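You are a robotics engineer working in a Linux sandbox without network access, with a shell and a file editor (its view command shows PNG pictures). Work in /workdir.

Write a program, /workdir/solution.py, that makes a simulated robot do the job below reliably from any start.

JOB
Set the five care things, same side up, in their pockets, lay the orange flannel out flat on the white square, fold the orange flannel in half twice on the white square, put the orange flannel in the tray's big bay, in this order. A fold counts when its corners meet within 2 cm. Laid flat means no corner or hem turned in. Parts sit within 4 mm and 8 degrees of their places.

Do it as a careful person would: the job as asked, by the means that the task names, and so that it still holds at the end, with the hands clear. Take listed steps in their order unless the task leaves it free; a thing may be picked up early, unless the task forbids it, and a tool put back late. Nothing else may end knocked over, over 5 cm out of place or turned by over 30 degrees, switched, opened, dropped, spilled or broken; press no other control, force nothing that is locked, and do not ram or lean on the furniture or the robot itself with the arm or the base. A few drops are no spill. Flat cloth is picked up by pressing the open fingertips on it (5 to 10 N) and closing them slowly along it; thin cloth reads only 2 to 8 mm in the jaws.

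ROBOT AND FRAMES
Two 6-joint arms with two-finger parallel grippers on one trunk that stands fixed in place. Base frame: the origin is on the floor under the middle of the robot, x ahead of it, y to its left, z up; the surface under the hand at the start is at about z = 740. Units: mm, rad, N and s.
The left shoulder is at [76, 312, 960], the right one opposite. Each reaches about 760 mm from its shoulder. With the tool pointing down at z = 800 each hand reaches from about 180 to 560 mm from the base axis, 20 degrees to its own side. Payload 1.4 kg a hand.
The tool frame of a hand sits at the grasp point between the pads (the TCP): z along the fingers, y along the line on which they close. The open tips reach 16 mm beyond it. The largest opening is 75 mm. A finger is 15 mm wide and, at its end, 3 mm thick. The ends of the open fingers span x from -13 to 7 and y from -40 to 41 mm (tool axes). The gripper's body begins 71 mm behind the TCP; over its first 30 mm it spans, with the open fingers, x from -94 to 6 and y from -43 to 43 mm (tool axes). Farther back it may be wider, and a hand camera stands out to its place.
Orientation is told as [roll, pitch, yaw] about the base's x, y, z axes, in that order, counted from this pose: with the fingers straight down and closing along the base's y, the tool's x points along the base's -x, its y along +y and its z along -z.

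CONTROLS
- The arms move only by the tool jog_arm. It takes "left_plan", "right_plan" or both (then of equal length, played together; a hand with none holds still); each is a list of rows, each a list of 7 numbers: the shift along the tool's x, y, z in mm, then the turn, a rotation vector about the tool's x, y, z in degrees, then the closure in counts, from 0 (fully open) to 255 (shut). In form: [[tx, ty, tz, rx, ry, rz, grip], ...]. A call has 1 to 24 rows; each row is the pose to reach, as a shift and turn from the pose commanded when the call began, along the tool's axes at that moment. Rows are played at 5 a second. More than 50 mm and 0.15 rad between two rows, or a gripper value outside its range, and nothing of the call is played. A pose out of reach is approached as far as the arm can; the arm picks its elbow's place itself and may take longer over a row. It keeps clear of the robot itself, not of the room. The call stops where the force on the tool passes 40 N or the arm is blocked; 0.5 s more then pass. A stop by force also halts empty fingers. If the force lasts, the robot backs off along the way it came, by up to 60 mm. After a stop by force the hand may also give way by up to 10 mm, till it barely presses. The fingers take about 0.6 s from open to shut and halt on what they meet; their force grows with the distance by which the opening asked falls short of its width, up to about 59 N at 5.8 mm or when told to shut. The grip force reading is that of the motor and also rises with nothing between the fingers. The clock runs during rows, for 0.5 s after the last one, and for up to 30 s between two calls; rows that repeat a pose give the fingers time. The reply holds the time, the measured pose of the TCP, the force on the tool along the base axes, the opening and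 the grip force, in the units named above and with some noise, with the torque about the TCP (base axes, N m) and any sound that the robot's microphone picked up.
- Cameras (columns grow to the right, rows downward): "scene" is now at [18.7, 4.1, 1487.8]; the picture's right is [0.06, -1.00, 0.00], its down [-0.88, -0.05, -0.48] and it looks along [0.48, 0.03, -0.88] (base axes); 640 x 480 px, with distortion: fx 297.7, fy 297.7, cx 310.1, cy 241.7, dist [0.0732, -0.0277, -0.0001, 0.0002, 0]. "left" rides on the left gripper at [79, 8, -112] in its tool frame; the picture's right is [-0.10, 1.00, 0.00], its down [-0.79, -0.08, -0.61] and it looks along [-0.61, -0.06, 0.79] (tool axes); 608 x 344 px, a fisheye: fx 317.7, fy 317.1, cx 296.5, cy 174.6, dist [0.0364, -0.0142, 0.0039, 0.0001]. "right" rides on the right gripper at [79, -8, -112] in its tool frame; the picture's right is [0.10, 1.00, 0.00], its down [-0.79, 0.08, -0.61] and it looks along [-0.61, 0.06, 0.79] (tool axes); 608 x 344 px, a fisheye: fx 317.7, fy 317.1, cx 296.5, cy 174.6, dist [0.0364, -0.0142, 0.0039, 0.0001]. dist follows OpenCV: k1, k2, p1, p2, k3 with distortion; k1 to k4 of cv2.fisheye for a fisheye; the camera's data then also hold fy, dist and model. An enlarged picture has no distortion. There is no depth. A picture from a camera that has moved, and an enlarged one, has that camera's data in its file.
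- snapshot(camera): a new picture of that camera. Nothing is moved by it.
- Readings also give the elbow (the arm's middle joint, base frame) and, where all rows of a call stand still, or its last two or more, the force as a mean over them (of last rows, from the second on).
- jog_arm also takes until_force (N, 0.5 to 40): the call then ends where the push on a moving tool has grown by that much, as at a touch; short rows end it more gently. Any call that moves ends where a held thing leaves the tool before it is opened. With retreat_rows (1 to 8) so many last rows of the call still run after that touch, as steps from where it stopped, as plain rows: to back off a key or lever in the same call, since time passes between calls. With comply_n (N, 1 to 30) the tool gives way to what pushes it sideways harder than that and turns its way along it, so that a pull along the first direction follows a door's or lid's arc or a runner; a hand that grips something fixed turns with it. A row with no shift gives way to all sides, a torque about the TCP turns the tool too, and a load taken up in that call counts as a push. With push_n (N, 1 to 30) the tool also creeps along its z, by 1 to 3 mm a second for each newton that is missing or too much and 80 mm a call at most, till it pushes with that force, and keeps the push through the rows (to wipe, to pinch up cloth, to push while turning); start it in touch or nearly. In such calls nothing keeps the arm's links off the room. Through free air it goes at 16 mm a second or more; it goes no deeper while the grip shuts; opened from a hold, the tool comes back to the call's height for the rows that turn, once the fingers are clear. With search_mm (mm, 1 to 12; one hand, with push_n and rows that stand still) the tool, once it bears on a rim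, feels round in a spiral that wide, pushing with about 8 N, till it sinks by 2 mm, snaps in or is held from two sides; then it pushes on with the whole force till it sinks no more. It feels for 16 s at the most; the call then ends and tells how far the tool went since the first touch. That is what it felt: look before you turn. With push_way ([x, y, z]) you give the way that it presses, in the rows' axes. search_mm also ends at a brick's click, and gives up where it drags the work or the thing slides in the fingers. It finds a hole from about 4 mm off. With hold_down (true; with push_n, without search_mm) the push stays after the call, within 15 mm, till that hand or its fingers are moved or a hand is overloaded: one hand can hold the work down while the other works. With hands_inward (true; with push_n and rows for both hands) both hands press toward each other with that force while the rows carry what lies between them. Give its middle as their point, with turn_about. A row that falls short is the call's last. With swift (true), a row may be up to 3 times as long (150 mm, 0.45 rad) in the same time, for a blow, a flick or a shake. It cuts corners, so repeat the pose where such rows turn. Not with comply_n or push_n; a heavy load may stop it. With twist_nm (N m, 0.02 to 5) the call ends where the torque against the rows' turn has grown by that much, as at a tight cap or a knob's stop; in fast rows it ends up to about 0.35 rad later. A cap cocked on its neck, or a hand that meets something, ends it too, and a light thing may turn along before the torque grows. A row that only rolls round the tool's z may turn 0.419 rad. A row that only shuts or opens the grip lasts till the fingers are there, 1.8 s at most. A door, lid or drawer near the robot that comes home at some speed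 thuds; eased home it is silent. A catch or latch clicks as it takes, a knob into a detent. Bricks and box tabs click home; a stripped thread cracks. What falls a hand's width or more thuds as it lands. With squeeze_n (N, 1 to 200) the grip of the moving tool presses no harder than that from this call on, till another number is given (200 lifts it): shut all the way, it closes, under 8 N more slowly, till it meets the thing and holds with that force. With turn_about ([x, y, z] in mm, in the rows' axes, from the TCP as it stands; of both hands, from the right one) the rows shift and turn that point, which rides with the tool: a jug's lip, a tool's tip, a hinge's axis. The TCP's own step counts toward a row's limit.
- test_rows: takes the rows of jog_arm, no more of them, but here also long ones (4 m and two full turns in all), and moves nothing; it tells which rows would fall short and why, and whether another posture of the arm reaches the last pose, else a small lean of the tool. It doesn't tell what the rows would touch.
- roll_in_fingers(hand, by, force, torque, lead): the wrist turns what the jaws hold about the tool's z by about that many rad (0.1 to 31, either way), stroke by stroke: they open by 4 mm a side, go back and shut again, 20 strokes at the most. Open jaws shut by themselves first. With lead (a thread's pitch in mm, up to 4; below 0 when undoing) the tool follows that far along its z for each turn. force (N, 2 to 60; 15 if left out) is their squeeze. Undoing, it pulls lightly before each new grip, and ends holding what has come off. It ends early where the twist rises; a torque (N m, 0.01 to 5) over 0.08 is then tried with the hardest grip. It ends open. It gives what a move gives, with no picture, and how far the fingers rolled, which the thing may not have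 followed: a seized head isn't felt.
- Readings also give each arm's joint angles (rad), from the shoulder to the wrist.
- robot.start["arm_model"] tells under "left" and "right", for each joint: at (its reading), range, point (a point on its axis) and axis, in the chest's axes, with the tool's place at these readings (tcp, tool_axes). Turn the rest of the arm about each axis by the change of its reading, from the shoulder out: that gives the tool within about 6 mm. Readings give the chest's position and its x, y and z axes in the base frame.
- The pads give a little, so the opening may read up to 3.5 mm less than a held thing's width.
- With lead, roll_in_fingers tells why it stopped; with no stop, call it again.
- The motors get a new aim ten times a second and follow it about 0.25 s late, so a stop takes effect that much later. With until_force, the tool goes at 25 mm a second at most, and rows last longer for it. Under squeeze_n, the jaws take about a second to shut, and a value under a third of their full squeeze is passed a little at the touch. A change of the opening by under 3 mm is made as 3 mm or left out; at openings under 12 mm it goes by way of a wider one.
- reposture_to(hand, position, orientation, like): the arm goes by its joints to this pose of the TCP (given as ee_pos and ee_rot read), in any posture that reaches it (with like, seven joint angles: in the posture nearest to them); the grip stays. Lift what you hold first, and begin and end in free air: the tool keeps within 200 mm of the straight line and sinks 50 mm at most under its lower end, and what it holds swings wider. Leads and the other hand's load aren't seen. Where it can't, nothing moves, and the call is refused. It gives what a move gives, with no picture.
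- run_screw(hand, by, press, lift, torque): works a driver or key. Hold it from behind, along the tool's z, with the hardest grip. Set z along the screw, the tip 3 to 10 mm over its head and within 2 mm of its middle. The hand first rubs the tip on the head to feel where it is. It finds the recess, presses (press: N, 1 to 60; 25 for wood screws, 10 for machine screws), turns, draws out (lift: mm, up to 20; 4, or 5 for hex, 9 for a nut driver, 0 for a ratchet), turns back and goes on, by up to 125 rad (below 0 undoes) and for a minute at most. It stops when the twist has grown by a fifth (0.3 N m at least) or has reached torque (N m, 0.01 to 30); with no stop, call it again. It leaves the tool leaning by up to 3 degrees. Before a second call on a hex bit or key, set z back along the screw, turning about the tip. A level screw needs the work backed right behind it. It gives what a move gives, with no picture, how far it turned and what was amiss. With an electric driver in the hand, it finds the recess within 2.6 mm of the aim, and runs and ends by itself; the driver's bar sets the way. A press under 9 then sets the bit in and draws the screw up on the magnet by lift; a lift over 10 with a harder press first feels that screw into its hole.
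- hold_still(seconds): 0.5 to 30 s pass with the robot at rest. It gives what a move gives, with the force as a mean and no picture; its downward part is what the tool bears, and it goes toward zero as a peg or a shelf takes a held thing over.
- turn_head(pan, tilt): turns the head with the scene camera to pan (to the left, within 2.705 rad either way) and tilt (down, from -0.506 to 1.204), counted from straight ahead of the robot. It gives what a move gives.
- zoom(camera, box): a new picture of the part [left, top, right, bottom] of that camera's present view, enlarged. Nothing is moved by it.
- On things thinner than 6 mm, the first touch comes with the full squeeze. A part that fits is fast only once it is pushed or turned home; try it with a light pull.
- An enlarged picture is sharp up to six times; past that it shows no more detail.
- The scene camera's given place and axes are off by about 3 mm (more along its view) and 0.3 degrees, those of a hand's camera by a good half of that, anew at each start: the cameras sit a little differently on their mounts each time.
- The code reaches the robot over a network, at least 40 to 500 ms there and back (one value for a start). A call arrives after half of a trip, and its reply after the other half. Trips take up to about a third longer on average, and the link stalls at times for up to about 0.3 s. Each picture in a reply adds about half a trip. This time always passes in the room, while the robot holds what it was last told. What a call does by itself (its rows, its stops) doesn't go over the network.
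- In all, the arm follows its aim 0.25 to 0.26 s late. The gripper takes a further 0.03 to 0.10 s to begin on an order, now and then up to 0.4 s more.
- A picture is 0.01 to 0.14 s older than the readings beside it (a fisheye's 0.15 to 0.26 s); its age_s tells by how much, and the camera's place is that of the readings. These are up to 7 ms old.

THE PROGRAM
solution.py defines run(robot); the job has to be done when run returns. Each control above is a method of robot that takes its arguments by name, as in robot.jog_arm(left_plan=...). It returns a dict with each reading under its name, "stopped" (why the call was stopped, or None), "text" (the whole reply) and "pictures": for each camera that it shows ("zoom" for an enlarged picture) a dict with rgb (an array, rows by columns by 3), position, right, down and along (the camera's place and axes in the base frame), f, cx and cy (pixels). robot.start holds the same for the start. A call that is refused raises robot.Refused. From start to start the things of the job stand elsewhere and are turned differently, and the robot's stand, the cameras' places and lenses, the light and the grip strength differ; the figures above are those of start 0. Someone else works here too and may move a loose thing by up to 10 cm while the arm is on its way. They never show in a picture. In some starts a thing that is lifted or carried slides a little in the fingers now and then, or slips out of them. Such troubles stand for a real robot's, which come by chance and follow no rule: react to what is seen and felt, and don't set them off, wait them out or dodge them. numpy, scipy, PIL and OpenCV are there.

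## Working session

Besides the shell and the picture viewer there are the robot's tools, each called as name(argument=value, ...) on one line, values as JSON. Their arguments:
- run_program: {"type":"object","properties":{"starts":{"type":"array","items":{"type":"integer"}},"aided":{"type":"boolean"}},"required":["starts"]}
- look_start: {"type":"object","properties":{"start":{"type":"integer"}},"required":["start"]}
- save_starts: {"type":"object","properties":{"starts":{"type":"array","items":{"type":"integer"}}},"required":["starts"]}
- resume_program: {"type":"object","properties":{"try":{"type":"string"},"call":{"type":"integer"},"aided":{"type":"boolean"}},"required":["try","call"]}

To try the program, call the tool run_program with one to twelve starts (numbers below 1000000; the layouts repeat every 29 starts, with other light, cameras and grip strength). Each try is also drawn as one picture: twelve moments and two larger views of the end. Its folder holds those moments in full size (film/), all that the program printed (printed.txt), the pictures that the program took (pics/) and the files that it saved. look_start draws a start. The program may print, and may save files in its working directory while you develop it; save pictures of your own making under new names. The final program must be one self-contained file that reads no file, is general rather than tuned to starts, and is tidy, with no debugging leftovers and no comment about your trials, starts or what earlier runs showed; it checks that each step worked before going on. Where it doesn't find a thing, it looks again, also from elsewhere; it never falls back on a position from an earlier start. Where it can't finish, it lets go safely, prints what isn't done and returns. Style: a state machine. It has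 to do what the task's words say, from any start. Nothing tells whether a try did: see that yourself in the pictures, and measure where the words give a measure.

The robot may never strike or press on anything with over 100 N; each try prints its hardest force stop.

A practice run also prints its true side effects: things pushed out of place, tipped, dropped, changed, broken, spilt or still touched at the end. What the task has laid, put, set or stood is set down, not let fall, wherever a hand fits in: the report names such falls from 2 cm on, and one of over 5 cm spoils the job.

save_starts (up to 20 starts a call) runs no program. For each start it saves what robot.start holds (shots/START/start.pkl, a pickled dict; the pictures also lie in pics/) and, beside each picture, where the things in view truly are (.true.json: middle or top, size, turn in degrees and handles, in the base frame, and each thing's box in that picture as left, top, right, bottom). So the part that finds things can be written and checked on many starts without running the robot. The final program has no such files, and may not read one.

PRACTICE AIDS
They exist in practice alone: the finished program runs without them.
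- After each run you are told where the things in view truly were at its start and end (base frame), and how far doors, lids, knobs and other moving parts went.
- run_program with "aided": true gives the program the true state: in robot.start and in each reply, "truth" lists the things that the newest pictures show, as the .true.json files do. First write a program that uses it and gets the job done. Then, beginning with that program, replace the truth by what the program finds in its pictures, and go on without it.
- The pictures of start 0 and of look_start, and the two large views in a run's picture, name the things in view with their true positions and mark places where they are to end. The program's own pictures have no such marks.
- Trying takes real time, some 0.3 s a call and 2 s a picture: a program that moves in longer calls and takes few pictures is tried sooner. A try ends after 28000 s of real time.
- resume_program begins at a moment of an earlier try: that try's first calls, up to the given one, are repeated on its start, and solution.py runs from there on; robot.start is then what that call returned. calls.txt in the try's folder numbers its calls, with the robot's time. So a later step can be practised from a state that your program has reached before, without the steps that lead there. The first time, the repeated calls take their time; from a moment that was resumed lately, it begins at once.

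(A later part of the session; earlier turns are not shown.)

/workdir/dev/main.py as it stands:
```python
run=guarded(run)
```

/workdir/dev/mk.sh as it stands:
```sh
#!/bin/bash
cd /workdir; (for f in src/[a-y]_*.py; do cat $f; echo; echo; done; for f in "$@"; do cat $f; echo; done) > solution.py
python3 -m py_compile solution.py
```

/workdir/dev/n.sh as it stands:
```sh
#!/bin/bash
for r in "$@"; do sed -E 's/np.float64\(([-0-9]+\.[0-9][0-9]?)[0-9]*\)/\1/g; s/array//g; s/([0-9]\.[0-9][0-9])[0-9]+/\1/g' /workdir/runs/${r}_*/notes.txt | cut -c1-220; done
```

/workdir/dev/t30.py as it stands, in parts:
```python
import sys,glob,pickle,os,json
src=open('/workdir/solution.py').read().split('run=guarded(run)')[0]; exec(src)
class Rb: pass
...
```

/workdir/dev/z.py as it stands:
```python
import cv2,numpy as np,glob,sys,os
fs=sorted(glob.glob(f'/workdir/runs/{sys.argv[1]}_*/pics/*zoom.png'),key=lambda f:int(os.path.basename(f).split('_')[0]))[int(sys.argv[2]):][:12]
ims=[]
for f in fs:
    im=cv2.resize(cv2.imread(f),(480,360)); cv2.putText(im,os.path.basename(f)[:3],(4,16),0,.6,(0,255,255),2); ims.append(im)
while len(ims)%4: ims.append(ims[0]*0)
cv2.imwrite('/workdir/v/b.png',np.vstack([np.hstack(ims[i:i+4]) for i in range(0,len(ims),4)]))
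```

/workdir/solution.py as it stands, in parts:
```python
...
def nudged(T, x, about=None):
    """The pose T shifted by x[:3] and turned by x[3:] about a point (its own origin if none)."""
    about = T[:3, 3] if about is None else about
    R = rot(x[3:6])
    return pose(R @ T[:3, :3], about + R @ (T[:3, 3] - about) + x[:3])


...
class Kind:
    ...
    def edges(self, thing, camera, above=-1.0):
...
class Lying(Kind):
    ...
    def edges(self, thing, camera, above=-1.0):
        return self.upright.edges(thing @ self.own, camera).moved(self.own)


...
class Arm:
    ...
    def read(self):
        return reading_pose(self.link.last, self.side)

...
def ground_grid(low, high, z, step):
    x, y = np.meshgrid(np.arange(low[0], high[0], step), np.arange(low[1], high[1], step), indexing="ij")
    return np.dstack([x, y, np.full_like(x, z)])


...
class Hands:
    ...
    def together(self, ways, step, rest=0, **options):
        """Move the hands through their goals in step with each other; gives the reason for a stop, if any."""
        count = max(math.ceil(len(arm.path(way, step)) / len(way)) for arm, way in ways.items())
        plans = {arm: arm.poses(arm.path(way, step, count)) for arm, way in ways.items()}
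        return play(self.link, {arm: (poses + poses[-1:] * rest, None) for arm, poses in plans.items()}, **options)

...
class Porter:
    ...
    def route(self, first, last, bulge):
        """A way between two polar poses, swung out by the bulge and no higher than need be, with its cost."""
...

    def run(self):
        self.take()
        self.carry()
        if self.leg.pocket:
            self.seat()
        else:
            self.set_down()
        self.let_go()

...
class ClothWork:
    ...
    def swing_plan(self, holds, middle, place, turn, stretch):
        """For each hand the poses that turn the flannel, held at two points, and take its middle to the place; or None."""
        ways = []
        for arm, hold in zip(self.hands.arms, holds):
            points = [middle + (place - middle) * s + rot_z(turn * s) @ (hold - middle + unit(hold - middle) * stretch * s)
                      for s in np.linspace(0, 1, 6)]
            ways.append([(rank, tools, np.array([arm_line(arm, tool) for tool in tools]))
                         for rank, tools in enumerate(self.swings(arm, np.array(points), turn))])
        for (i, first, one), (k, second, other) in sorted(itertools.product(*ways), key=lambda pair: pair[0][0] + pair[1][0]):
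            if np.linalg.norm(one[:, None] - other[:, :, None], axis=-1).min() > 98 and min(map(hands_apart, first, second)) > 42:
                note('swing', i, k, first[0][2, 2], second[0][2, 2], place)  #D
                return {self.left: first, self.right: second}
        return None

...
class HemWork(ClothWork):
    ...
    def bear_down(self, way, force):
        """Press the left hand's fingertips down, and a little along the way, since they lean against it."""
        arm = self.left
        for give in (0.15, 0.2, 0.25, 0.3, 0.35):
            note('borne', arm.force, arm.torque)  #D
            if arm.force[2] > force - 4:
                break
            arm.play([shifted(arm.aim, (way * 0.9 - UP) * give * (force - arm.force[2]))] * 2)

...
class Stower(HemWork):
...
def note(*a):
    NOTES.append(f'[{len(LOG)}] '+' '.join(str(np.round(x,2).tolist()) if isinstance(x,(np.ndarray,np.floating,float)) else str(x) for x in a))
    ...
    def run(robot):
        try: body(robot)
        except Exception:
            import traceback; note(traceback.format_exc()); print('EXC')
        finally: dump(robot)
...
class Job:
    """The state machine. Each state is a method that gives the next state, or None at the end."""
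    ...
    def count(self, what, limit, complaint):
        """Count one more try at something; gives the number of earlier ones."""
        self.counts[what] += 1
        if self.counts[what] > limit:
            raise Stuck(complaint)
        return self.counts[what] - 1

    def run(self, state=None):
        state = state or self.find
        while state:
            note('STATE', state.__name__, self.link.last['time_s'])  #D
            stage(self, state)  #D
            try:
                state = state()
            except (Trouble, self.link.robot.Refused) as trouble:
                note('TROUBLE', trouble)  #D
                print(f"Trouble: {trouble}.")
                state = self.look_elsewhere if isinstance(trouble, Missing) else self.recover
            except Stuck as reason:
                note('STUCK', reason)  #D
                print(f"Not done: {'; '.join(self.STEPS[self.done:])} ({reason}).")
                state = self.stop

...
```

```bash
cd /workdir && dev/n.sh 167 | grep -v -E "borne|slid|sight|page" && python3 dev/z.py 167 0
```

```text
[0] resumed 163_start164/ck_fold_again.pkl 0.0
[0] STATE examine 603.1
[2] flannel [[317.0, 37.0], [441.0, 31.0], [441.0, 285.0], [316.0, 294.0]] [128, -2, 127, -5, 79, 65] 177 TRUE1 gaps [-2, -4] [1, -2] at [[441.0, 37.0, 741.0], [437.0, 293.0, 741.0]]
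[2] STATE fold_again 603.1
[2] swing 0 1 -1.0 -0.92 [392.0, 211.23, 740.0]
[6] pressed None (([-0.27, -1.16, -1.98]), ([-0.35,  0.04,  3.64])) (([-1.11,  0.94, 10.90]), ([ 0.73, -0.18,  6.54]))
[9] STATE examine 630.4
[16] flannel [[269.0, 155.0], [521.0, 145.0], [533.0, 266.0], [277.0, 280.0]] [0, 131, -5, 127, 70, 78] 179 TRUE1 gaps [-3, 3] [-4, -2] at [[264.0, 157.0, 741.0], [523.0, 150.0, 741.0]]
[16] STATE fold_again 643.8
[21] pressed None (([-0.63 ,  0.03,  1.66]), ([-0.29, -0.05,  1.76]))
[22] pressed None (([ 0.08, -0.45,  1.88]), ([-2.72,  0.4 ,  4.  ]))
[28] gathered 48.2 [483.67, 169.33, 739.06] [3.4, 1.1, 13.9] None
[31] pressed None (([-1.13,  1.53,  9.24]), ([-2.63, -2.46,  3.36]))
[32] opening 10.0 9.64 [-14.0, -14.0, -14.0, 1.5, 3.0, 2.0, 2.0, 2.5, 3.0, 4.0, 6.5, 10.5, 10.0, 6.5, 2.5, 0.5, 0.0, -0.5, -0.5] 26.01
[38] gathered 60.2 [483.55, 169.71, 738.72] [-2.5, 2.1, 19.5] None
[43] bite 26.0
[45] shut right 2.5 53.5 None
[48] flannel [[282.0, 146.0], [505.0, 157.0], [539.0, 280.0], [281.0, 273.0]] [30, 124, -6, 126, 67, 105] 176 TRUE1 gaps [-3, 2] [6, -10] at [[279.0, 149.0, 741.0], [521.0, 168.0, 752.0]]
[50] pressed None (([-0.14, -0.26, -3.21]), ([-2.81, -0.77,  2.  ]))
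[53] shut left 2.5 53.1 None
[54] flaps 125.21 9.2 [26.0, 18.41] true [[-217.0, -49.0], [-220.0, -47.0], [31.0, -29.0], [24.0, -19.0]]
[58] snap TRUE2 max 21 rel [-3, 2] [0, 4] [-1, 14] at [279.0, 149.0, 741.0]
[60] raised left 4.16 [300.84, 239.97, 763.64] [0.9, 1.0, -2.0]
[62] snap TRUE2 max 21 rel [-3, 2] [0, 4] [-1, 14] at [279.0, 149.0, 741.0]
[63] held [0.96, -7.09, -1.63] [-1.36, -1.68, -1.22] [-0.22, 1.65, 1.92]
[63] hold down [0.36, -0.16, -0.92]
[66] pressed None (([-0.47, -0.96,  4.52 ]), ([-1.26,  0.17,  5.7 ]))
[67] snap TRUE2 max 19 rel [-3, 2] [-1, 4] [-3, 14] at [281.0, 144.0, 742.0]
[69] raised right 0.39 [308.22, 164.15, 764.44] [0.9, 0.5, -1.7]
[70] raised right 2.71 [307.92, 162.94, 766.76] [0.5, 0.8, -2.2]
[72] snap TRUE2 max 20 rel [-2, 3] [0, -2] [-7, 16] at [281.0, 141.0, 741.0]
[73] STATE examine 746.2
[80] flannel [[285.0, 137.0], [408.0, 148.0], [383.0, 275.0], [277.0, 267.0]] [128, 123, 146, 122, 187, 179] 127 TRUE2 max 11 rel [-3, 3] [0, -2] [-1, 9] at [281.0, 141.0, 741.0]
[80] STATE stow 759.6
[81] tray [459.96, -111.21] 172.99 0.9
[83] pressed None (([-1.39,  0.06,  1.84]), ([0.12, 0.23, 8.03]))
[85] STATE examine 775.1
[89] flannel [[360.0, 169.0], [488.0, 174.0], [473.0, 293.0], [367.0, 297.0]] [124, 132, 146, 124, 188, 184] 125 TRUE2 max 15 rel [-2, 3] [6, -1] [13, 2] at [357.0, 172.0, 741.0]
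[89] STATE stow 779.2
[90] tray [459.96, -111.17] 172.98 0.9
[90] tow -0.8 12
[95] pressed None (([-1.41, -0.02,  3.49]), ([-0.59,  0.24,  2.26]))
[99] gathered 48.2 [406.04, 190.01, 741.91] [-4.5, 3.3, 13.6] None
[102] pressed None (([-1.48,  0.44, 10.22]), ([-1.34, -3.28,  3.99]))
[103] opening 9.0 6.64 [-0.5, -0.5, 0.0, 0.0, 1.0, 1.5, 3.5, 3.0, 3.5, 4.0, 4.5, 7.0, 8.5, 4.0, 2.5, 2.0, 2.5, 6.0, 10.0] 26.22
[106] gathered 59.9 [405.25, 188.98, 741.82] [0.1, 3.0, 12.0] None
[111] bite 15.0
[113] shut right 4.2 41.4 None
[117] beneath 0.0 4.2
[122] held [-2.49, -7.02, -1.91] [-1.68, -2.7, -1.65] [3.27, 1.91, 3.84]
[122] towed [1.68, 2.7, 1.65] [3.27, 1.91, 3.84]
[123] snap TRUE2 max 23 rel [-11, 12] [-9, 12] [-6, 14] at [462.0, -165.0, 757.0]
[125] raised right 3.82 [474.28, -155.42, 757.97] [2.0, 0.5, -0.6]
[127] snap TRUE2 max 12 rel [-5, 5] [-4, 1] [0, 1] at [451.0, -166.0, 746.0]
[127] STATE examine 851.4
[131] flannel [[456.0, -171.0], [577.0, -191.0], [594.0, -66.0], [481.0, -46.0]] [130, 126, 137, 124, 183, 182] 128 TRUE2 max 12 rel [-5, 5] [-4, 1] [0, 1] at [451.0, -166.0, 746.0]
[131] STATE check_bay 855.9
[132] tray [459.93, -111.2] 172.99 0.91
[132] out of bay [0.0, 0.0, 0.0]
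[132] STATE look 855.9
[132] Traceback (most recent call last):
  File "solution.py", line 2765, in run
    try: body(robot)
         ~~~~^^^^^^^
  File "solution.py", line 3073, in run
    j.run(j.examine)
    ~~~~~^^^^^^^^^^^
  File "solution.py", line 2884, in run
    stage(self, state)  #D
    ~~~~~^^^^^^^^^^^^^
  File "solution.py", line 2851, in stage
    if n in STOP: raise Halt(n)
                  ^^^^^^^^^^^^^
<run_path>.Halt: look
```

```bash
cd /workdir && cat > dev/final.py <<'EOF'
import glob,re,ast,collections
parts=[''.join(l for l in open(f) if not l.rstrip().endswith('#D')).strip('\n') for f in sorted(glob.glob('/workdir/src/[a-z]_*.py'))]
s='\n\n\n'.join(parts)+'\n'
s=s.replace("    def run(self, state=None):\n        state = state or self.find\n","    def run(self):\n        state = self.find\n")
open('/workdir/solution.py','w').write(s)
t=ast.parse(s)
loads=collections.Counter()
for n in ast.walk(t):
    if isinstance(n,ast.Name) and isinstance(n.ctx,ast.Load): loads[n.id]+=1
    if isinstance(n,ast.Attribute) and isinstance(n.ctx,ast.Load): loads[n.attr]+=1
for n in ast.walk(t):
    if isinstance(n,(ast.FunctionDef,ast.ClassDef)) and not loads[n.name] and not n.name.startswith('__'): print('unused def',n.name,n.lineno)
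    if isinstance(n,ast.Attribute) and isinstance(n.ctx,ast.Store) and not loads[n.attr]: print('unused attr',n.attr,n.lineno)
    if isinstance(n,(ast.Import,ast.ImportFrom)):
        for a in n.names:
            if not loads[a.asname or a.name]: print('unused import',a.name)
    if isinstance(n,(ast.Module,ast.ClassDef)):
        for b in n.body:
            if isinstance(b,ast.Assign):
                for x in ast.walk(b):
                    if isinstance(x,ast.Name) and isinstance(x.ctx,ast.Store) and not loads[x.id]: print('unused const',x.id,x.lineno)
    if isinstance(n,ast.FunctionDef):
        L={x.id for x in ast.walk(n) if isinstance(x,ast.Name) and isinstance(x.ctx,ast.Load)}
        for x in ast.walk(n):
            if isinstance(x,ast.Name) and isinstance(x.ctx,ast.Store) and x.id not in L and x.id!='_': print('unused local',n.name,x.id,x.lineno)
            if isinstance(x,ast.arg) and x.arg not in L and x.arg not in('self','_','cls'): print('unused arg',n.name,x.arg,x.lineno)
import builtins
defined={x.id for x in ast.walk(t) if isinstance(x,ast.Name) and isinstance(x.ctx,ast.Store)}|{x.name for x in ast.walk(t) if isinstance(x,(ast.FunctionDef,ast.ClassDef,ast.ExceptHandler))}|{x.arg for x in ast.walk(t) if isinstance(x,ast.arg)}|{a.asname or a.name for x in ast.walk(t) if isinstance(x,(ast.Import,ast.ImportFrom)) for a in x.names}|set(dir(builtins))
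for x in ast.walk(t):
    if isinstance(x,ast.Name) and x.id not in defined: print('UNDEFINED',x.id,x.lineno)
print(len(s.splitlines()),'lines; longest',max(map(len,s.splitlines())))
EOF
python3 dev/final.py; python3 -m py_compile solution.py; grep -n -E "FILM|note\(|stage\(|snap|truly|truth|pickle|open\(|imwrite|#" solution.py | head -40; sed -n 1,40p solution.py; nproc
```

```text
unused import least_squares
unused arg fit_thing i 892
unused arg edges above 439
unused def torque 557
unused arg fit_flat i 968
unused local free_poses z 1200
unused local draw stopped 1597
unused local calibrate other 1658
unused local carry cost 1771
unused local swing_plan i 2251
unused local swing_plan k 2251
2902 lines; longest 153
470:# One finger (y counted from its pad) and the palm, in the tool's frame.
605:        view = View(self.link.call("snapshot", camera=self.side)["pictures"][self.side])
642:        """The joint readings at which the tool truly stands at the goal, or None."""
931:        self.wide = View(self.link.call("snapshot", camera="scene")["pictures"]["scene"])
import collections
import contextlib
import copy
import itertools
import math

import cv2
import numpy as np
from scipy import ndimage
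from scipy.optimize import least_squares
from scipy.spatial.transform import Rotation

TABLE = 740.0
UP = np.array([0.0, 0.0, 1.0])
TOOL_DOWN = np.diag([-1.0, 1.0, -1.0])


def unit(v):
    v = np.asarray(v, float)
    return v / max(np.linalg.norm(v), 1e-9)


def rot(vector):
    return cv2.Rodrigues(np.asarray(vector, float))[0]


def rotvec(matrix):
    return Rotation.from_matrix(matrix).as_rotvec()


def rot_z(angle):
    c, s = math.cos(angle), math.sin(angle)
    return np.array([[c, -s, 0.0], [s, c, 0.0], [0.0, 0.0, 1.0]])


def pose(R, p):
    T = np.eye(4)
    T[:3, :3], T[:3, 3] = R, p
    return T

2
```

View /workdir/v/b.png

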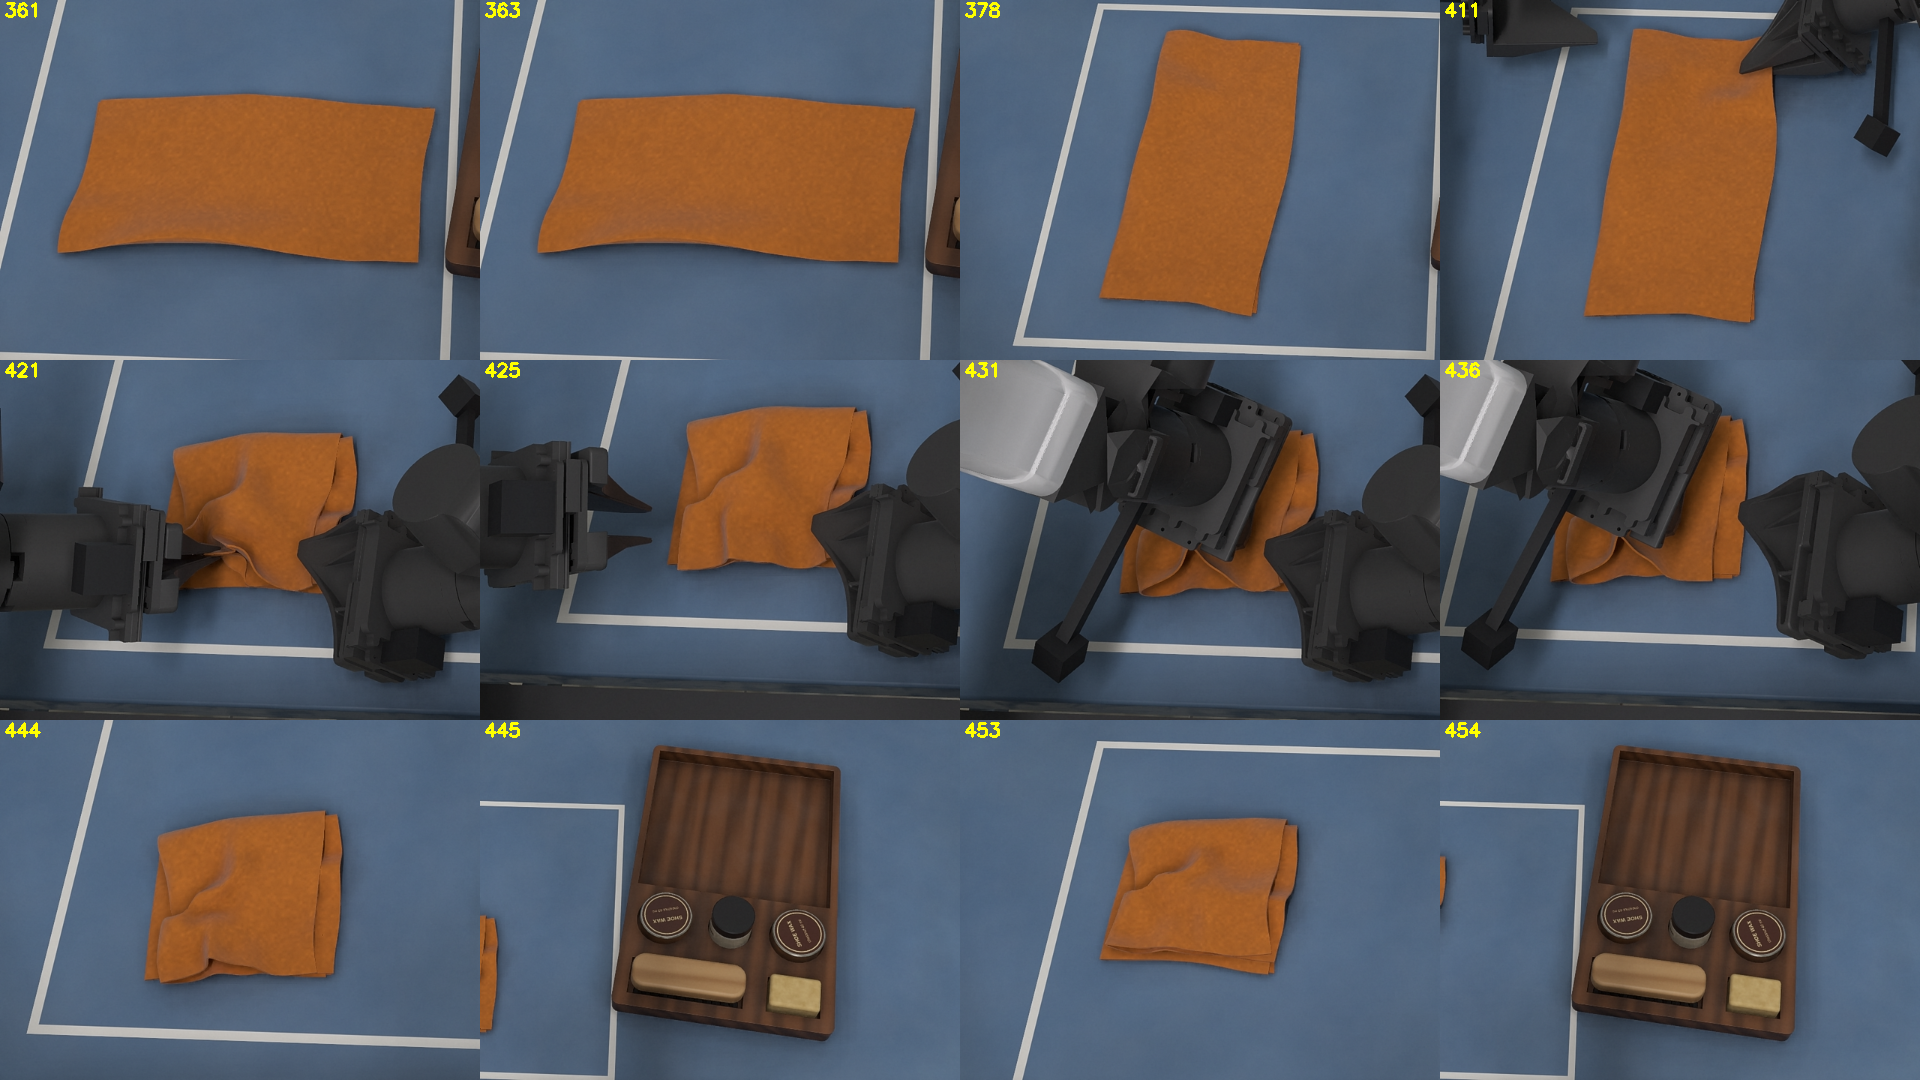

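```bash
cd /workdir && for n in 439 557 892 968 1200 1597 1658 1771 2251; do echo "--- $n"; sed -n "$((n-2)),$((n+3))p" solution.py; done; grep -n "\.edges(\|def edges" solution.py; grep -n "cost" src/j_porter.py
```

```text
--- 439
        upright.lying.append(self)

    def edges(self, thing, camera, above=-1.0):
        return self.upright.edges(thing @ self.own, camera).moved(self.own)


--- 557

    @property
    def torque(self):
        return np.array(self.link.last[self.side + "_ft_torque"])

    @property
--- 892
    views = [(view, lambda thing, camera: kind.edges(thing, camera, above), getattr(view, "hidden", None))]
    middle = apply(guess, [0, 0, kind.grip])
    x, _, share, count = fit_edges(views, lambda x, i: (nudged(guess, x, middle), view.T), np.zeros(6),
                                   lambda x: (x.reshape(2, 3) @ axes).ravel() / spread, reaches)
    T = nudged(guess, x, middle)
    top = ground_grid((-0.3, -0.3), (0.31, 0.31), 1, 0.1).reshape(-1, 3) * kind.size
--- 968
    def fit_flat(view, model, guess, reaches=(16, 12, 8, 6, 4, 3, 2, 1.5, 1), hidden=None):
        start = np.array([guess[0, 3], guess[1, 3], yaw_of(guess)])
        x, _, share, _ = fit_edges([(view, model, hidden)], lambda x, i: (flat_pose(*x), view.T), start,
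                                   lambda x: (x - start) / [20, 20, 0.2], reaches)
        return flat_pose(*x), share

--- 1200
        """Free places on the table that suit the arms, the handiest first."""
        places = []
        for x, y, z in ground_grid((250, -480), (620, 481), TABLE, 30.0).reshape(-1, 3):
            strain = sum((max(0, abs(np.linalg.norm([x, y] - arm.kin.foot) - 390) - 60) / 100) ** 2 for arm in arms)
            bearing = np.mean([arm.bearing((x, y)) for arm in arms])
            for rank, turn in enumerate(turns if strain < 6 else ()):
--- 1597
        options = self.press({drag.arm: drag.tool for drag in drags}, force)
        ends = {drag.arm: shifted(drag.tool, drag.shift + UP * (drag.arm.tool[2, 3] - drag.tool[2, 3])) for drag in drags}
        stopped = self.together({arm: [end] for arm, end in ends.items()}, 8, 3, **options)
        self.lift_off(ends, 55)

    def lift_off(self, arms, height):
--- 1658
        """Look at the tray and the square from several postures, to learn the arm's errors."""
        square, tray = self.table.square[:3, 3], self.table.tray[:3, 3]
        own, other = (square, tray) if arm is self.left else (tray, square)
        middle = (2 * square + tray) / 3 if arm is self.left else (2 * square + tray) / 3 - [60, 0, 0]
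        stations = [(own, 0, 0, 170), (own, -1.0, 0, 120), (own, 1.0, 0.1, 120), (own, 0.2, 0.45, 100),
                    (middle, 0.9 * arm.sign, 0, 110), (middle, -0.5 * arm.sign, 0.3, 110), (own, -0.3, -0.1, 150),
--- 1771
        first = self.polar(arm.tool, self.heading, self.grasp.tilt)
        last = self.polar(leg.grasps[1].tool(leg.goal, leg.headings[1]), leg.headings[1], leg.grasps[1].tilt)
        cost, _, way = min(self.route(first, last, bulge) for bulge in (0, -50, 50, -100, 100, -160))
        self.check_grip(arm.move(way[0], step=12, lead=arm.offset))
        self.check_grip(arm.move(*way[1:], step=35, rest=3, lead=arm.offset))
        self.heading, self.grasp = leg.headings[1], leg.grasps[1]
--- 2251
            ways.append([(rank, tools, np.array([arm_line(arm, tool) for tool in tools]))
                         for rank, tools in enumerate(self.swings(arm, np.array(points), turn))])
        for (i, first, one), (k, second, other) in sorted(itertools.product(*ways), key=lambda pair: pair[0][0] + pair[1][0]):
            if np.linalg.norm(one[:, None] - other[:, :, None], axis=-1).min() > 98 and min(map(hands_apart, first, second)) > 42:
                return {self.left: first, self.right: second}
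        return None
418:    def edges(self, thing, camera, above=-1.0):
439:    def edges(self, thing, camera, above=-1.0):
440:        return self.upright.edges(thing @ self.own, camera).moved(self.own)
890:    views = [(view, lambda thing, camera: kind.edges(thing, camera, above), getattr(view, "hidden", None))]
75:        """A way between two polar poses, swung out by the bulge and no higher than need be, with its cost."""
98:        cost, _, way = min(self.route(first, last, bulge) for bulge in (0, -50, 50, -100, 100, -160))
99:        note('carry', cost, _, np.array([T[2, 3] - TABLE for T in way]).round())  #D
```

```bash
cd /workdir && cat > dev/e2.py <<'EOF'
import glob
R=[("from scipy.optimize import least_squares\n",""),
("""    @property
    def torque(self):
        return np.array(self.link.last[self.side + "_ft_torque"])

""",""),
("lambda x, i: (nudged(guess","lambda x, _: (nudged(guess"),
("lambda x, i: (flat_pose","lambda x, _: (flat_pose"),
("for x, y, z in ground_grid((250","for x, y, _ in ground_grid((250"),
("        stopped = self.together({arm: [end] for arm, end in ends.items()}, 8, 3, **options)\n        note('drawn', stopped,","        self.together({arm: [end] for arm, end in ends.items()}, 8, 3, **options)\n        note('drawn',"),
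("own, other = (square, tray) if arm is self.left else (tray, square)","own = square if arm is self.left else tray"),
("cost, _, way = min(self.route(first, last, bulge) for bulge in (0, -50, 50, -100, 100, -160))\n        note('carry', cost, _,","*_, way = min(self.route(first, last, bulge) for bulge in (0, -50, 50, -100, 100, -160))\n        note('carry', _,"),
("for (i, first, one), (k, second, other) in","for (_, first, one), (_, second, other) in"),
("note('swing', i, k, ","note('swing', "),
("note('borne', arm.force, arm.torque)","note('borne', arm.force)"),
("    def edges(self, thing, camera, above=-1.0):\n        return self.upright","    def edges(self, thing, camera, _=None):\n        return self.upright"),
]
for a,b in R:
    n=0
    for f in glob.glob('/workdir/src/*.py'):
        s=open(f).read()
        if a in s: n+=s.count(a); open(f,'w').write(s.replace(a,b))
    if n!=1: print('COUNT',n,a)
s=open('/workdir/src/a_geom.py').read()
open('/workdir/src/a_geom.py','w').write('''"""Sets the care things in their pockets, lays the flannel out, folds it twice and puts it in the tray's bay.

The parts follow each other from geometry and vision, through the arms and their skills, to the state machine, Job.
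Lengths are in mm, angles in rad and forces in N. Poses are 4 x 4 matrices, in the base frame where nothing else is told."""

'''+s)
EOF
python3 dev/e2.py; python3 dev/final.py; grep -n "torque\|above=" solution.py; python3 -c "
import runpy; d=runpy.run_path('solution.py'); print(d['run'])"; cp solution.py dev/sol_final1.py
```

```text
COUNT 2 lambda x, i: (flat_pose
2902 lines; longest 153
422:    def edges(self, thing, camera, above=-1.0):
885:def fit_thing(view, kind, guess, spread=(6, 6, 0.01, 1e-4, 1e-4, 0.15), reach=5.0, above=-1.0, axes=np.eye(3)):
1454:        T, match = fit_thing(view, kind, place, reach=3.0, above=rim + 1)
<function run at 0x7fc98e44ef20>
```

```bash
cd /workdir && grep -n -A1 "lambda x, _: (flat_pose" solution.py; python3 - <<'EOF'
import symtable,builtins,runpy
s=open('solution.py').read(); g=set(runpy.run_path('solution.py'))|set(dir(builtins))
def walk(t):
    for y in t.get_symbols():
        if y.is_global() and y.is_referenced() and y.get_name() not in g: print('UNDEF',t.get_name(),t.get_lineno(),y.get_name())
    for c in t.get_children(): walk(c)
walk(symtable.symtable(s,'s','exec'))
EOF
```

```text
968:        x, _, share, _ = fit_edges([(view, model, hidden)], lambda x, _: (flat_pose(*x), view.T), start,
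969-                                   lambda x: (x - start) / [20, 20, 0.2], reaches)
--
1005:        x = fit_edges(views, lambda x, _: (flat_pose(*x[3 * i:3 * i + 3]), camera_error(x) @ views[i][0].T), start,
1006-                      lambda x: (x - start) / [10, 10, 0.1, 10, 10, 0.1, 4, 0.005, 0.005], (2, 1.5, 1, 1))[0]
UNDEF top 0 x
UNDEF top 0 y
UNDEF top 0 z
UNDEF top 0 back
UNDEF top 0 thick
UNDEF lambda 1005 i
```

```bash
cd /workdir && sed -i 's/lambda x, _: (flat_pose(\*x\[3 \* i/lambda x, i: (flat_pose(*x[3 * i/' src/*.py && python3 dev/final.py && grep -n "3 \* i:3" solution.py && cp solution.py dev/sol_final1.py && dev/mk.sh dev/log0.py src/z_main.py dev/main.py
```

```text
2902 lines; longest 153
1005:        x = fit_edges(views, lambda x, i: (flat_pose(*x[3 * i:3 * i + 3]), camera_error(x) @ views[i][0].T), start,
```

run_program(starts=[131], aided=false)

```text
start 131: the program ran to its end; ended at 1242 s after 791 calls; force stops 0; side effects: none; picture: runs/168_start131/film.png
truly, at the start (base frame, mm): wooden care tray middle [622.0, -261.0, 751.0], turned 1.0 degrees; small wax tin middle [664.0, 293.0, 753.0], turned 147.0 degrees; crepe eraser middle [370.0, -285.0, 754.0], turned 175.0 degrees; small wax tin middle [589.0, -452.0, 753.0], turned -141.0 degrees; cream jar middle [394.0, 445.0, 764.0], turned 52.0 degrees; welt brush middle [529.0, 436.0, 758.0], turned -124.0 degrees; orange flannel middle [541.0, 135.0, 749.0], its own corners [[448.0, 49.0, 741.0], [583.0, -20.0, 743.0], [638.0, 222.0, 741.0], [496.0, 286.0, 741.0]], 57% lying open; white square top [397.0, 130.0, 740.0], turned -90.0 degrees; tray's big bay top [556.0, -262.0, 745.0], turned 1.0 degrees
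truly, at the end (base frame, mm): wooden care tray middle [593.0, -255.0, 751.0], turned 2.0 degrees; small wax tin middle [659.0, -320.0, 762.0], turned 33.0 degrees; crepe eraser middle [725.0, -184.0, 763.0], turned -178.0 degrees; small wax tin middle [656.0, -186.0, 762.0], turned -112.0 degrees; cream jar middle [657.0, -254.0, 773.0], turned -74.0 degrees; welt brush middle [726.0, -287.0, 767.0], turned 2.0 degrees; orange flannel middle [541.0, 134.0, 749.0], its own corners [[448.0, 49.0, 741.0], [583.0, -20.0, 743.0], [638.0, 222.0, 741.0], [497.0, 285.0, 741.0]], 57% lying open; white square top [397.0, 130.0, 740.0], turned -90.0 degrees; tray's big bay top [527.0, -257.0, 745.0], turned 2.0 degrees
Trouble: the crepe eraser is not in the jaws.
Trouble: the cream jar is not where it was.
Not done: set the care things in their pockets; lay the flannel out flat; fold the flannel once; fold the flannel again; put the flannel in the bay; put the tray back (the care things do not get into their pockets).
```

```bash
cd /workdir && dev/n.sh 168 | grep -E "STATE|TROUBLE|STUCK|flannel|flaps|bite|shut|opening|held|hold down|Trace|Error|beneath" | cut -c1-170 | tail -120
```

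```text
[0] STATE find 0.0
[38] STATE plan 69.2
[38] STATE carry 69.2
[53] STATE look 99.3
[59] STATE plan 105.6
[59] STATE drag 105.6
[65] STATE look 125.6
[70] STATE plan 129.0
[70] STATE carry 129.0
[80] TROUBLE the crepe eraser is not in the jaws
[83] STATE look 159.5
[89] STATE plan 164.5
[89] STATE carry 164.5
[117] STATE look 221.7
[121] STATE plan 225.9
[121] STATE carry 225.9
[137] STATE look 261.9
[143] STATE plan 267.5
[143] STATE carry 267.5
[165] STATE look 316.0
[169] STATE plan 319.6
[169] STATE carry 319.6
[187] STATE look 356.7
[191] STATE plan 360.7
[191] STATE drag 360.7
[197] STATE look 376.3
[202] STATE plan 379.5
[202] STATE drag 379.5
[208] STATE look 393.7
[213] STATE plan 396.9
[213] STATE carry 396.9
[228] STATE look 430.3
[234] STATE plan 435.9
[234] STATE carry 435.9
[258] STATE look 487.9
[262] STATE plan 493.1
[262] STATE carry 493.1
[276] STATE look 520.9
[281] STATE plan 526.5
[281] STATE carry 526.5
[299] STATE look 564.8
[302] STATE plan 568.5
[302] STATE drag 568.5
[308] STATE look 583.8
[311] STATE plan 587.4
[311] STATE drag 587.4
[317] STATE look 602.3
[321] STATE plan 605.9
[321] STATE drag 605.9
[327] STATE look 620.3
[341] STATE plan 623.9
[341] STATE carry 623.9
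[344] TROUBLE the cream jar is not where it was
[346] STATE look 637.0
[359] STATE plan 641.0
[359] STATE drag 641.0
[365] STATE look 657.5
[379] STATE plan 661.1
[379] STATE carry 661.1
[403] STATE look 709.7
[406] STATE plan 713.7
[406] STATE drag 713.7
[413] STATE look 729.7
[426] STATE plan 733.3
[426] STATE drag 733.3
[432] STATE look 750.0
[446] STATE plan 753.6
[446] STATE drag 753.6
[452] STATE look 770.6
[466] STATE plan 774.2
[466] STATE carry 774.2
[494] STATE look 830.6
[497] STATE plan 834.6
[497] STATE carry 834.6
[517] STATE look 870.6
[520] STATE plan 874.8
[520] STATE carry 874.8
[541] STATE look 913.0
[554] STATE plan 917.0
[554] STATE carry 917.0
[572] STATE look 951.4
[575] STATE plan 955.4
[575] STATE drag 955.4
[581] STATE look 969.4
[595] STATE plan 973.0
[595] STATE drag 973.0
[602] STATE look 992.2
[616] STATE plan 995.8
[616] STATE drag 995.8
[622] STATE look 1012.6
[626] STATE plan 1016.2
[626] STATE drag 1016.2
[633] STATE look 1033.2
[647] STATE plan 1036.8
[647] STATE drag 1036.8
[653] STATE look 1053.6
[667] STATE plan 1057.2
[667] STATE drag 1057.2
[673] STATE look 1074.0
[687] STATE plan 1077.7
[687] STATE carry 1077.7
[716] STATE look 1136.0
[729] STATE plan 1140.1
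[729] STATE carry 1140.1
[757] STATE look 1196.1
[760] STATE plan 1200.1
[760] STATE drag 1200.1
[767] STATE look 1217.0
[781] STATE plan 1220.5
[781] STATE drag 1220.5
[787] STATE look 1237.4
[791] STATE plan 1241.0
[791] STUCK the care things do not get into their pockets
[791] STATE stop 1241.0
```

```bash
cd /workdir && dev/n.sh 168 | grep -E "LEG|DRAG|TROUBLE|shoved|drawn|behind|\] tray" | cut -c1-190 | tail -150
```

```text
[7] tray [620.7, -257.57] 0.94 0.9
[38] LEG crepe eraser right 0.0 1 None [368.78, -282.82] [310.0, 30.0] 0.28
[57] tray [620.61, -257.49] 0.94 0.9
[59] DRAG None False right [479.63, -259.8, 769.0] [0.0, 0.0, -1.0] [-150.48, -2.46, 0.0] [480.63, -259.78]
[63] behind [0.19, 0.0, 0.59] None
[64] shoved [14.38, 1.1, 1.17] None [4.26, -0.29, -0.03]
[68] tray [481.83, -258.82] 0.92 0.37
[70] LEG crepe eraser right 0.54 1 (133, 69.4) [309.08, 27.99] [630.51, -187.06] 1.75
[80] TROUBLE the crepe eraser is not in the jaws
[87] tray [498.63, -258.57] 0.92 0.89
[89] LEG crepe eraser right 0.54 1 (133, 69.4) [433.5, -62.42] [630.5, -187.04] 1.69
[104] aim [0.35, -1.88, 20.61] [-0.23, 0.26, -0.1] tray [0.5, -1.8, 20.6] 
[109] aim [2.34, -0.93, 19.96] [-0.13, -0.41, -0.22] tray [2.5, -0.9, 19.9] 
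[114] aim [0.91, 0.56, 19.81] [0.3, -0.18, -0.22] tray [1.0, 0.6, 19.8] 
[120] tray [498.65, -258.53] 0.93 0.89
[121] LEG wax tin left 0.7 0 None [659.94, 296.21] [340.0, 30.0] 2.35
[141] tray [498.65, -258.54] 0.93 0.88
[143] LEG wax tin right 0.24 0 (66, -69) [344.61, 28.46] [565.76, -326.46] 0.59
[158] aim [-1.22, -1.15, 20.29] [0.13, 0.43, -0.0] tray [-1.6, 0.5, 20.3] 
[162] aim [-0.39, -1.17, 20.26] [0.03, 0.23, -0.0] tray [-1.1, -0.2, 20.3] 
[168] tray [498.64, -258.51] 0.94 0.86
[169] LEG wax tin right 0.36 0 (66, 69) [588.42, -449.67] [563.5, -188.44] 0.95
[184] aim [0.38, -1.07, 21.2] [0.05, -0.27, 0.0] tray [0.9, -0.8, 21.2] 
[190] tray [498.65, -258.49] 0.95 0.85
[191] DRAG None False right [357.67, -260.82, 769.0] [0.0, 0.0, -1.0] [-80.49, -1.33, 0.0] [428.66, -259.65]
[195] behind [-1.34, 0.28, -0.76] None
[196] shoved [15.76, 1.36, -2.26] None [4.73, -0.23, 0.71]
[200] tray [432.49, -259.37] 0.91 0.44
[202] DRAG None False right [308.76, -261.41, 768.53] [-0.12, -0.0, -0.99] [-45.52, -0.7, 0.0] [412.85, -259.8]
[206] behind [-0.41, 0.52, -0.7] None
[207] shoved [12.67, 1.36, -3.02] None [3.93, -0.31, -1.15]
[211] tray [414.16, -259.45] 0.93 0.5
[213] LEG welt brush left 0.24 0 None [525.15, 438.36] [310.0, 90.0] 2.61
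[232] tray [428.8, -259.18] 0.92 0.82
[234] LEG welt brush right 0.12 0 (133, -37.4) [309.56, 92.95] [562.38, -294.44] 1.3
[250] aim [1.18, -2.54, 20.67] [0.03, 0.16, 0.08] tray [-1.1, 2.5, 20.7] 
[255] aim [-0.14, -1.34, 20.74] [0.19, 0.07, -0.07] tray [0.2, 1.3, 20.7] 
[261] tray [428.81, -259.15] 0.95 0.76
[262] LEG cream jar left 0.0 0 None [389.21, 445.7] [310.0, 60.0] 1.06
[280] tray [428.8, -259.16] 0.94 0.76
[281] LEG cream jar right 0.12 0 (66, 0) [310.65, 64.57] [494.79, -258.08] 0.06
[296] aim [-1.27, 0.98, 21.59] [0.0, -0.16, 0.0] tray [-0.1, 1.7, 21.6] 
[302] tray [428.8, -259.13] 0.95 0.74
[302] DRAG None False right [435.8, -259.01, 769.0] [0.0, 0.0, -1.0] [95.99, 1.59, 0.0] [513.79, -257.72]
[306] behind [1.13, 0.37, -1.93] None
[307] shoved [-10.71, 0.3, 5.36] None [-6.86, -0.35, 1.64]
[311] tray [500.89, -258.02] 0.87 0.75
[311] DRAG None False right [315.91, -260.85, 769.0] [0.0, 0.0, -1.0] [95.99, 1.47, 0.0] [585.88, -256.72]
[315] behind [-0.3, 1.09, -2.69] None
[316] shoved [-16.67, 0.26, 3.84] None [-5.69, -0.11, 3.69]
[320] tray [585.74, -256.04] 0.92 0.47
[321] DRAG None False right [383.17, -259.21, 769.0] [0.0, 0.0, -1.0] [63.41, 1.0, 0.0] [620.56, -255.48]
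[325] behind [-0.24, -0.03, -1.06] None
[326] shoved [-19.6, 0.04, 5.1] None [-6.75, -0.13, 2.6]
[330] tray [619.34, -256.0] 0.93 0.47
[341] LEG cream jar right 0.7 0 (66, 0) [665.97, -256.91] [664.59, -255.33] 1.98
[344] TROUBLE the cream jar is not where it was
[349] tray [598.56, -256.32] 0.92 0.74
[359] DRAG None False right [457.58, -258.58, 769.0] [0.0, 0.0, -1.0] [-45.49, -0.73, 0.0] [563.57, -256.88]
[363] behind [0.65, -0.93, -0.1] None
[364] shoved [11.31, 1.44, -2.26] None [3.76, -0.28, -2.28]
[368] tray [558.64, -255.82] 1.17 0.51
[379] LEG cream jar right 0.62 0 (66, 0) [645.77, -255.83] [643.74, -254.12] 1.55
[395] aim [1.08, 4.37, 14.54] [-0.08, 6.32, 0.0] tray [1.0, 4.5, 14.5] 
[400] aim [0.8, 0.64, 20.47] [0.1, -0.03, 0.0] tray [0.9, 0.8, 20.5] 
[406] tray [577.79, -255.48] 1.17 0.79
[406] DRAG None False right [392.83, -259.27, 769.0] [0.0, 0.0, -1.0] [53.74, 1.1, 0.0] [620.54, -254.6]
[411] behind [1.1, 0.07, 0.42] None
[412] shoved [-11.48, 0.67, 5.64] None [-5.91, -0.06, 1.05]
[416] tray [606.95, -253.94] 1.21 0.77
[426] DRAG None False right [465.98, -256.91, 769.0] [0.0, 0.0, -1.0] [-45.49, -0.96, 0.0] [571.96, -254.68]
[430] behind [1.08, -0.91, 1.05] None
[431] shoved [16.02, 1.43, -0.11] None [4.86, -0.27, -0.51]
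[435] tray [571.33, -254.41] 1.3 0.53
[446] DRAG None False right [449.79, -257.1, 769.0] [0.0, 0.0, -1.0] [-45.49, -1.01, 0.0] [555.76, -254.74]
[450] behind [1.57, -0.43, 1.37] None
[451] shoved [13.24, 1.58, -0.47] None [4.36, -0.25, -2.44]
[455] tray [553.06, -254.01] 1.41 0.52
[466] LEG cream jar right 0.54 0 (66, 0) [640.46, -254.56] [637.95, -252.01] 1.5
[482] aim [4.44, 2.58, 13.04] [0.14, 0.0, -0.0] tray [4.4, 2.7, 13.0] 
[486] aim [1.33, 1.42, 20.24] [0.16, -0.03, 0.0] tray [1.4, 1.5, 20.2] 
[491] aim [-0.08, -0.27, 17.66] [-0.01, 0.23, 0.0] tray [-0.1, -0.2, 17.7] 
[497] tray [571.92, -253.61] 1.42 0.79
[497] LEG cream jar right 0.62 0 (66, 0) [633.22, -254.36] [637.9, -251.98] 1.55
[512] aim [5.61, 3.79, 24.0] [0.22, -0.13, 0.0] tray [5.8, 3.8, 24.0] 
[514] aim [0.1, 0.53, 20.1] [-0.1, 0.01, 0.0] tray [0.2, 0.6, 20.1] 
[520] tray [571.92, -253.62] 1.41 0.79
[520] LEG cream jar right 0.54 0 (66, 0) [641.23, -254.61] [637.9, -251.99] 1.51
[535] aim [-0.43, 5.46, 20.02] [0.07, 0.21, -0.0] tray [-0.1, 5.5, 20.0] 
[538] aim [0.21, -0.4, 20.36] [-0.04, -0.0, -0.0] tray [0.3, -0.4, 20.4] 
[544] tray [571.93, -253.63] 1.41 0.78
[554] LEG cream jar right 0.54 0 (66, 0) [639.37, -254.73] [637.91, -252.0] 1.49
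[567] aim [2.48, 4.81, 17.77] [0.17, 0.19, -0.0] tray [2.3, 5.0, 17.7] 
[569] aim [-0.14, -0.76, 19.06] [-0.22, 0.15, 0.0] tray [-0.1, -0.7, 19.1] 
[575] tray [571.94, -253.63] 1.42 0.8
[575] DRAG None False right [387.0, -258.21, 769.0] [0.0, 0.0, -1.0] [59.5, 1.47, 0.0] [620.45, -252.43]
[579] behind [1.65, 1.83, -1.18] None
[580] shoved [-14.45, 1.77, 4.99] None [-6.6, -0.05, 1.69]
[584] tray [619.67, -252.32] 1.39 0.47
[595] DRAG None False right [464.74, -256.09, 769.0] [0.0, 0.0, -1.0] [-45.49, -1.09, 0.0] [570.71, -253.55]
[600] behind [-0.19, -0.97, -0.28] None
[601] shoved [11.1, 1.44, -2.34] None [4.66, -0.1, -0.97]
[605] tray [564.73, -253.11] 1.55 0.52
[616] DRAG None False right [442.98, -256.37, 769.0] [0.0, 0.0, -1.0] [-45.48, -1.21, 0.0] [548.94, -253.54]
[620] behind [0.34, 0.14, 0.22] None
[621] shoved [12.45, 1.67, -1.99] None [4.62, -0.57, -0.46]
[625] tray [545.25, -253.51] 1.78 0.52
[626] DRAG None False right [378.9, -258.61, 769.0] [0.0, 0.0, -1.0] [67.56, 2.08, 0.0] [620.38, -251.19]
[631] behind [1.74, 1.02, 0.36] None
[632] shoved [-17.31, 0.97, 6.88] None [-6.67, 0.08, 2.32]
[636] tray [621.12, -251.06] 1.7 0.47
[647] DRAG None False right [459.55, -255.82, 769.0] [0.0, 0.0, -1.0] [-45.48, -1.33, 0.0] [565.51, -252.73]
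[651] behind [0.61, 0.52, 1.67] None
[652] shoved [13.67, 1.48, -1.36] None [4.46, 0.03, -1.57]
[656] tray [562.26, -253.6] 1.8 0.52
[667] DRAG None False right [440.4, -257.39, 769.0] [0.0, 0.0, -1.0] [-45.48, -1.41, 0.0] [546.35, -254.1]
[671] behind [1.55, 0.45, 1.79] None
[672] shoved [12.91, 2.81, -0.06] None [4.39, -0.19, -1.56]
[676] tray [543.12, -253.36] 2.0 0.51
[687] LEG cream jar right 0.54 0 (66, 0) [630.11, -252.38] [627.58, -250.42] 1.21
[703] aim [3.13, 3.26, 15.48] [0.33, 0.25, -0.0] tray [3.1, 3.4, 15.5] 
[708] aim [1.9, 1.86, 20.89] [0.1, -0.49, 0.0] tray [2.0, 2.0, 20.9] 
[713] aim [0.25, -1.36, 18.82] [-0.24, 0.0, 0.0] tray [0.4, -1.3, 18.8] 
[719] tray [561.62, -252.73] 2.01 0.8
[729] LEG cream jar right 0.54 0 (66, 0) [623.21, -252.48] [627.58, -250.42] 1.29
[746] aim [6.18, 5.69, 22.11] [0.08, -0.28, 0.0] tray [6.8, 5.1, 22.1] 
[751] aim [4.04, -1.16, 19.84] [0.1, -0.31, 0.0] tray [4.0, -1.5, 19.8] 
[754] aim [1.16, 1.0, 19.48] [0.07, -0.05, 0.0] tray [1.4, 0.9, 19.5] 
[760] tray [561.6, -252.76] 2.0 0.79
[760] DRAG None False right [376.71, -259.23, 769.0] [0.0, 0.0, -1.0] [69.71, 2.44, 0.0] [620.31, -250.71]
[765] behind [2.27, 0.62, 1.45] None
[766] shoved [-13.58, 0.5, 7.21] None [-6.33, -0.4, 0.63]
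[770] tray [617.9, -250.99] 1.87 0.46
[781] DRAG None False right [463.08, -256.02, 769.0] [0.0, 0.0, -1.0] [-45.48, -1.47, 0.0] [569.02, -252.6]
[785] behind [2.58, -0.64, 3.42] None
[786] shoved [19.9, 1.45, 1.12] None [5.44, 0.4, -0.46]
[790] tray [571.77, -252.54] 1.86 0.53
```

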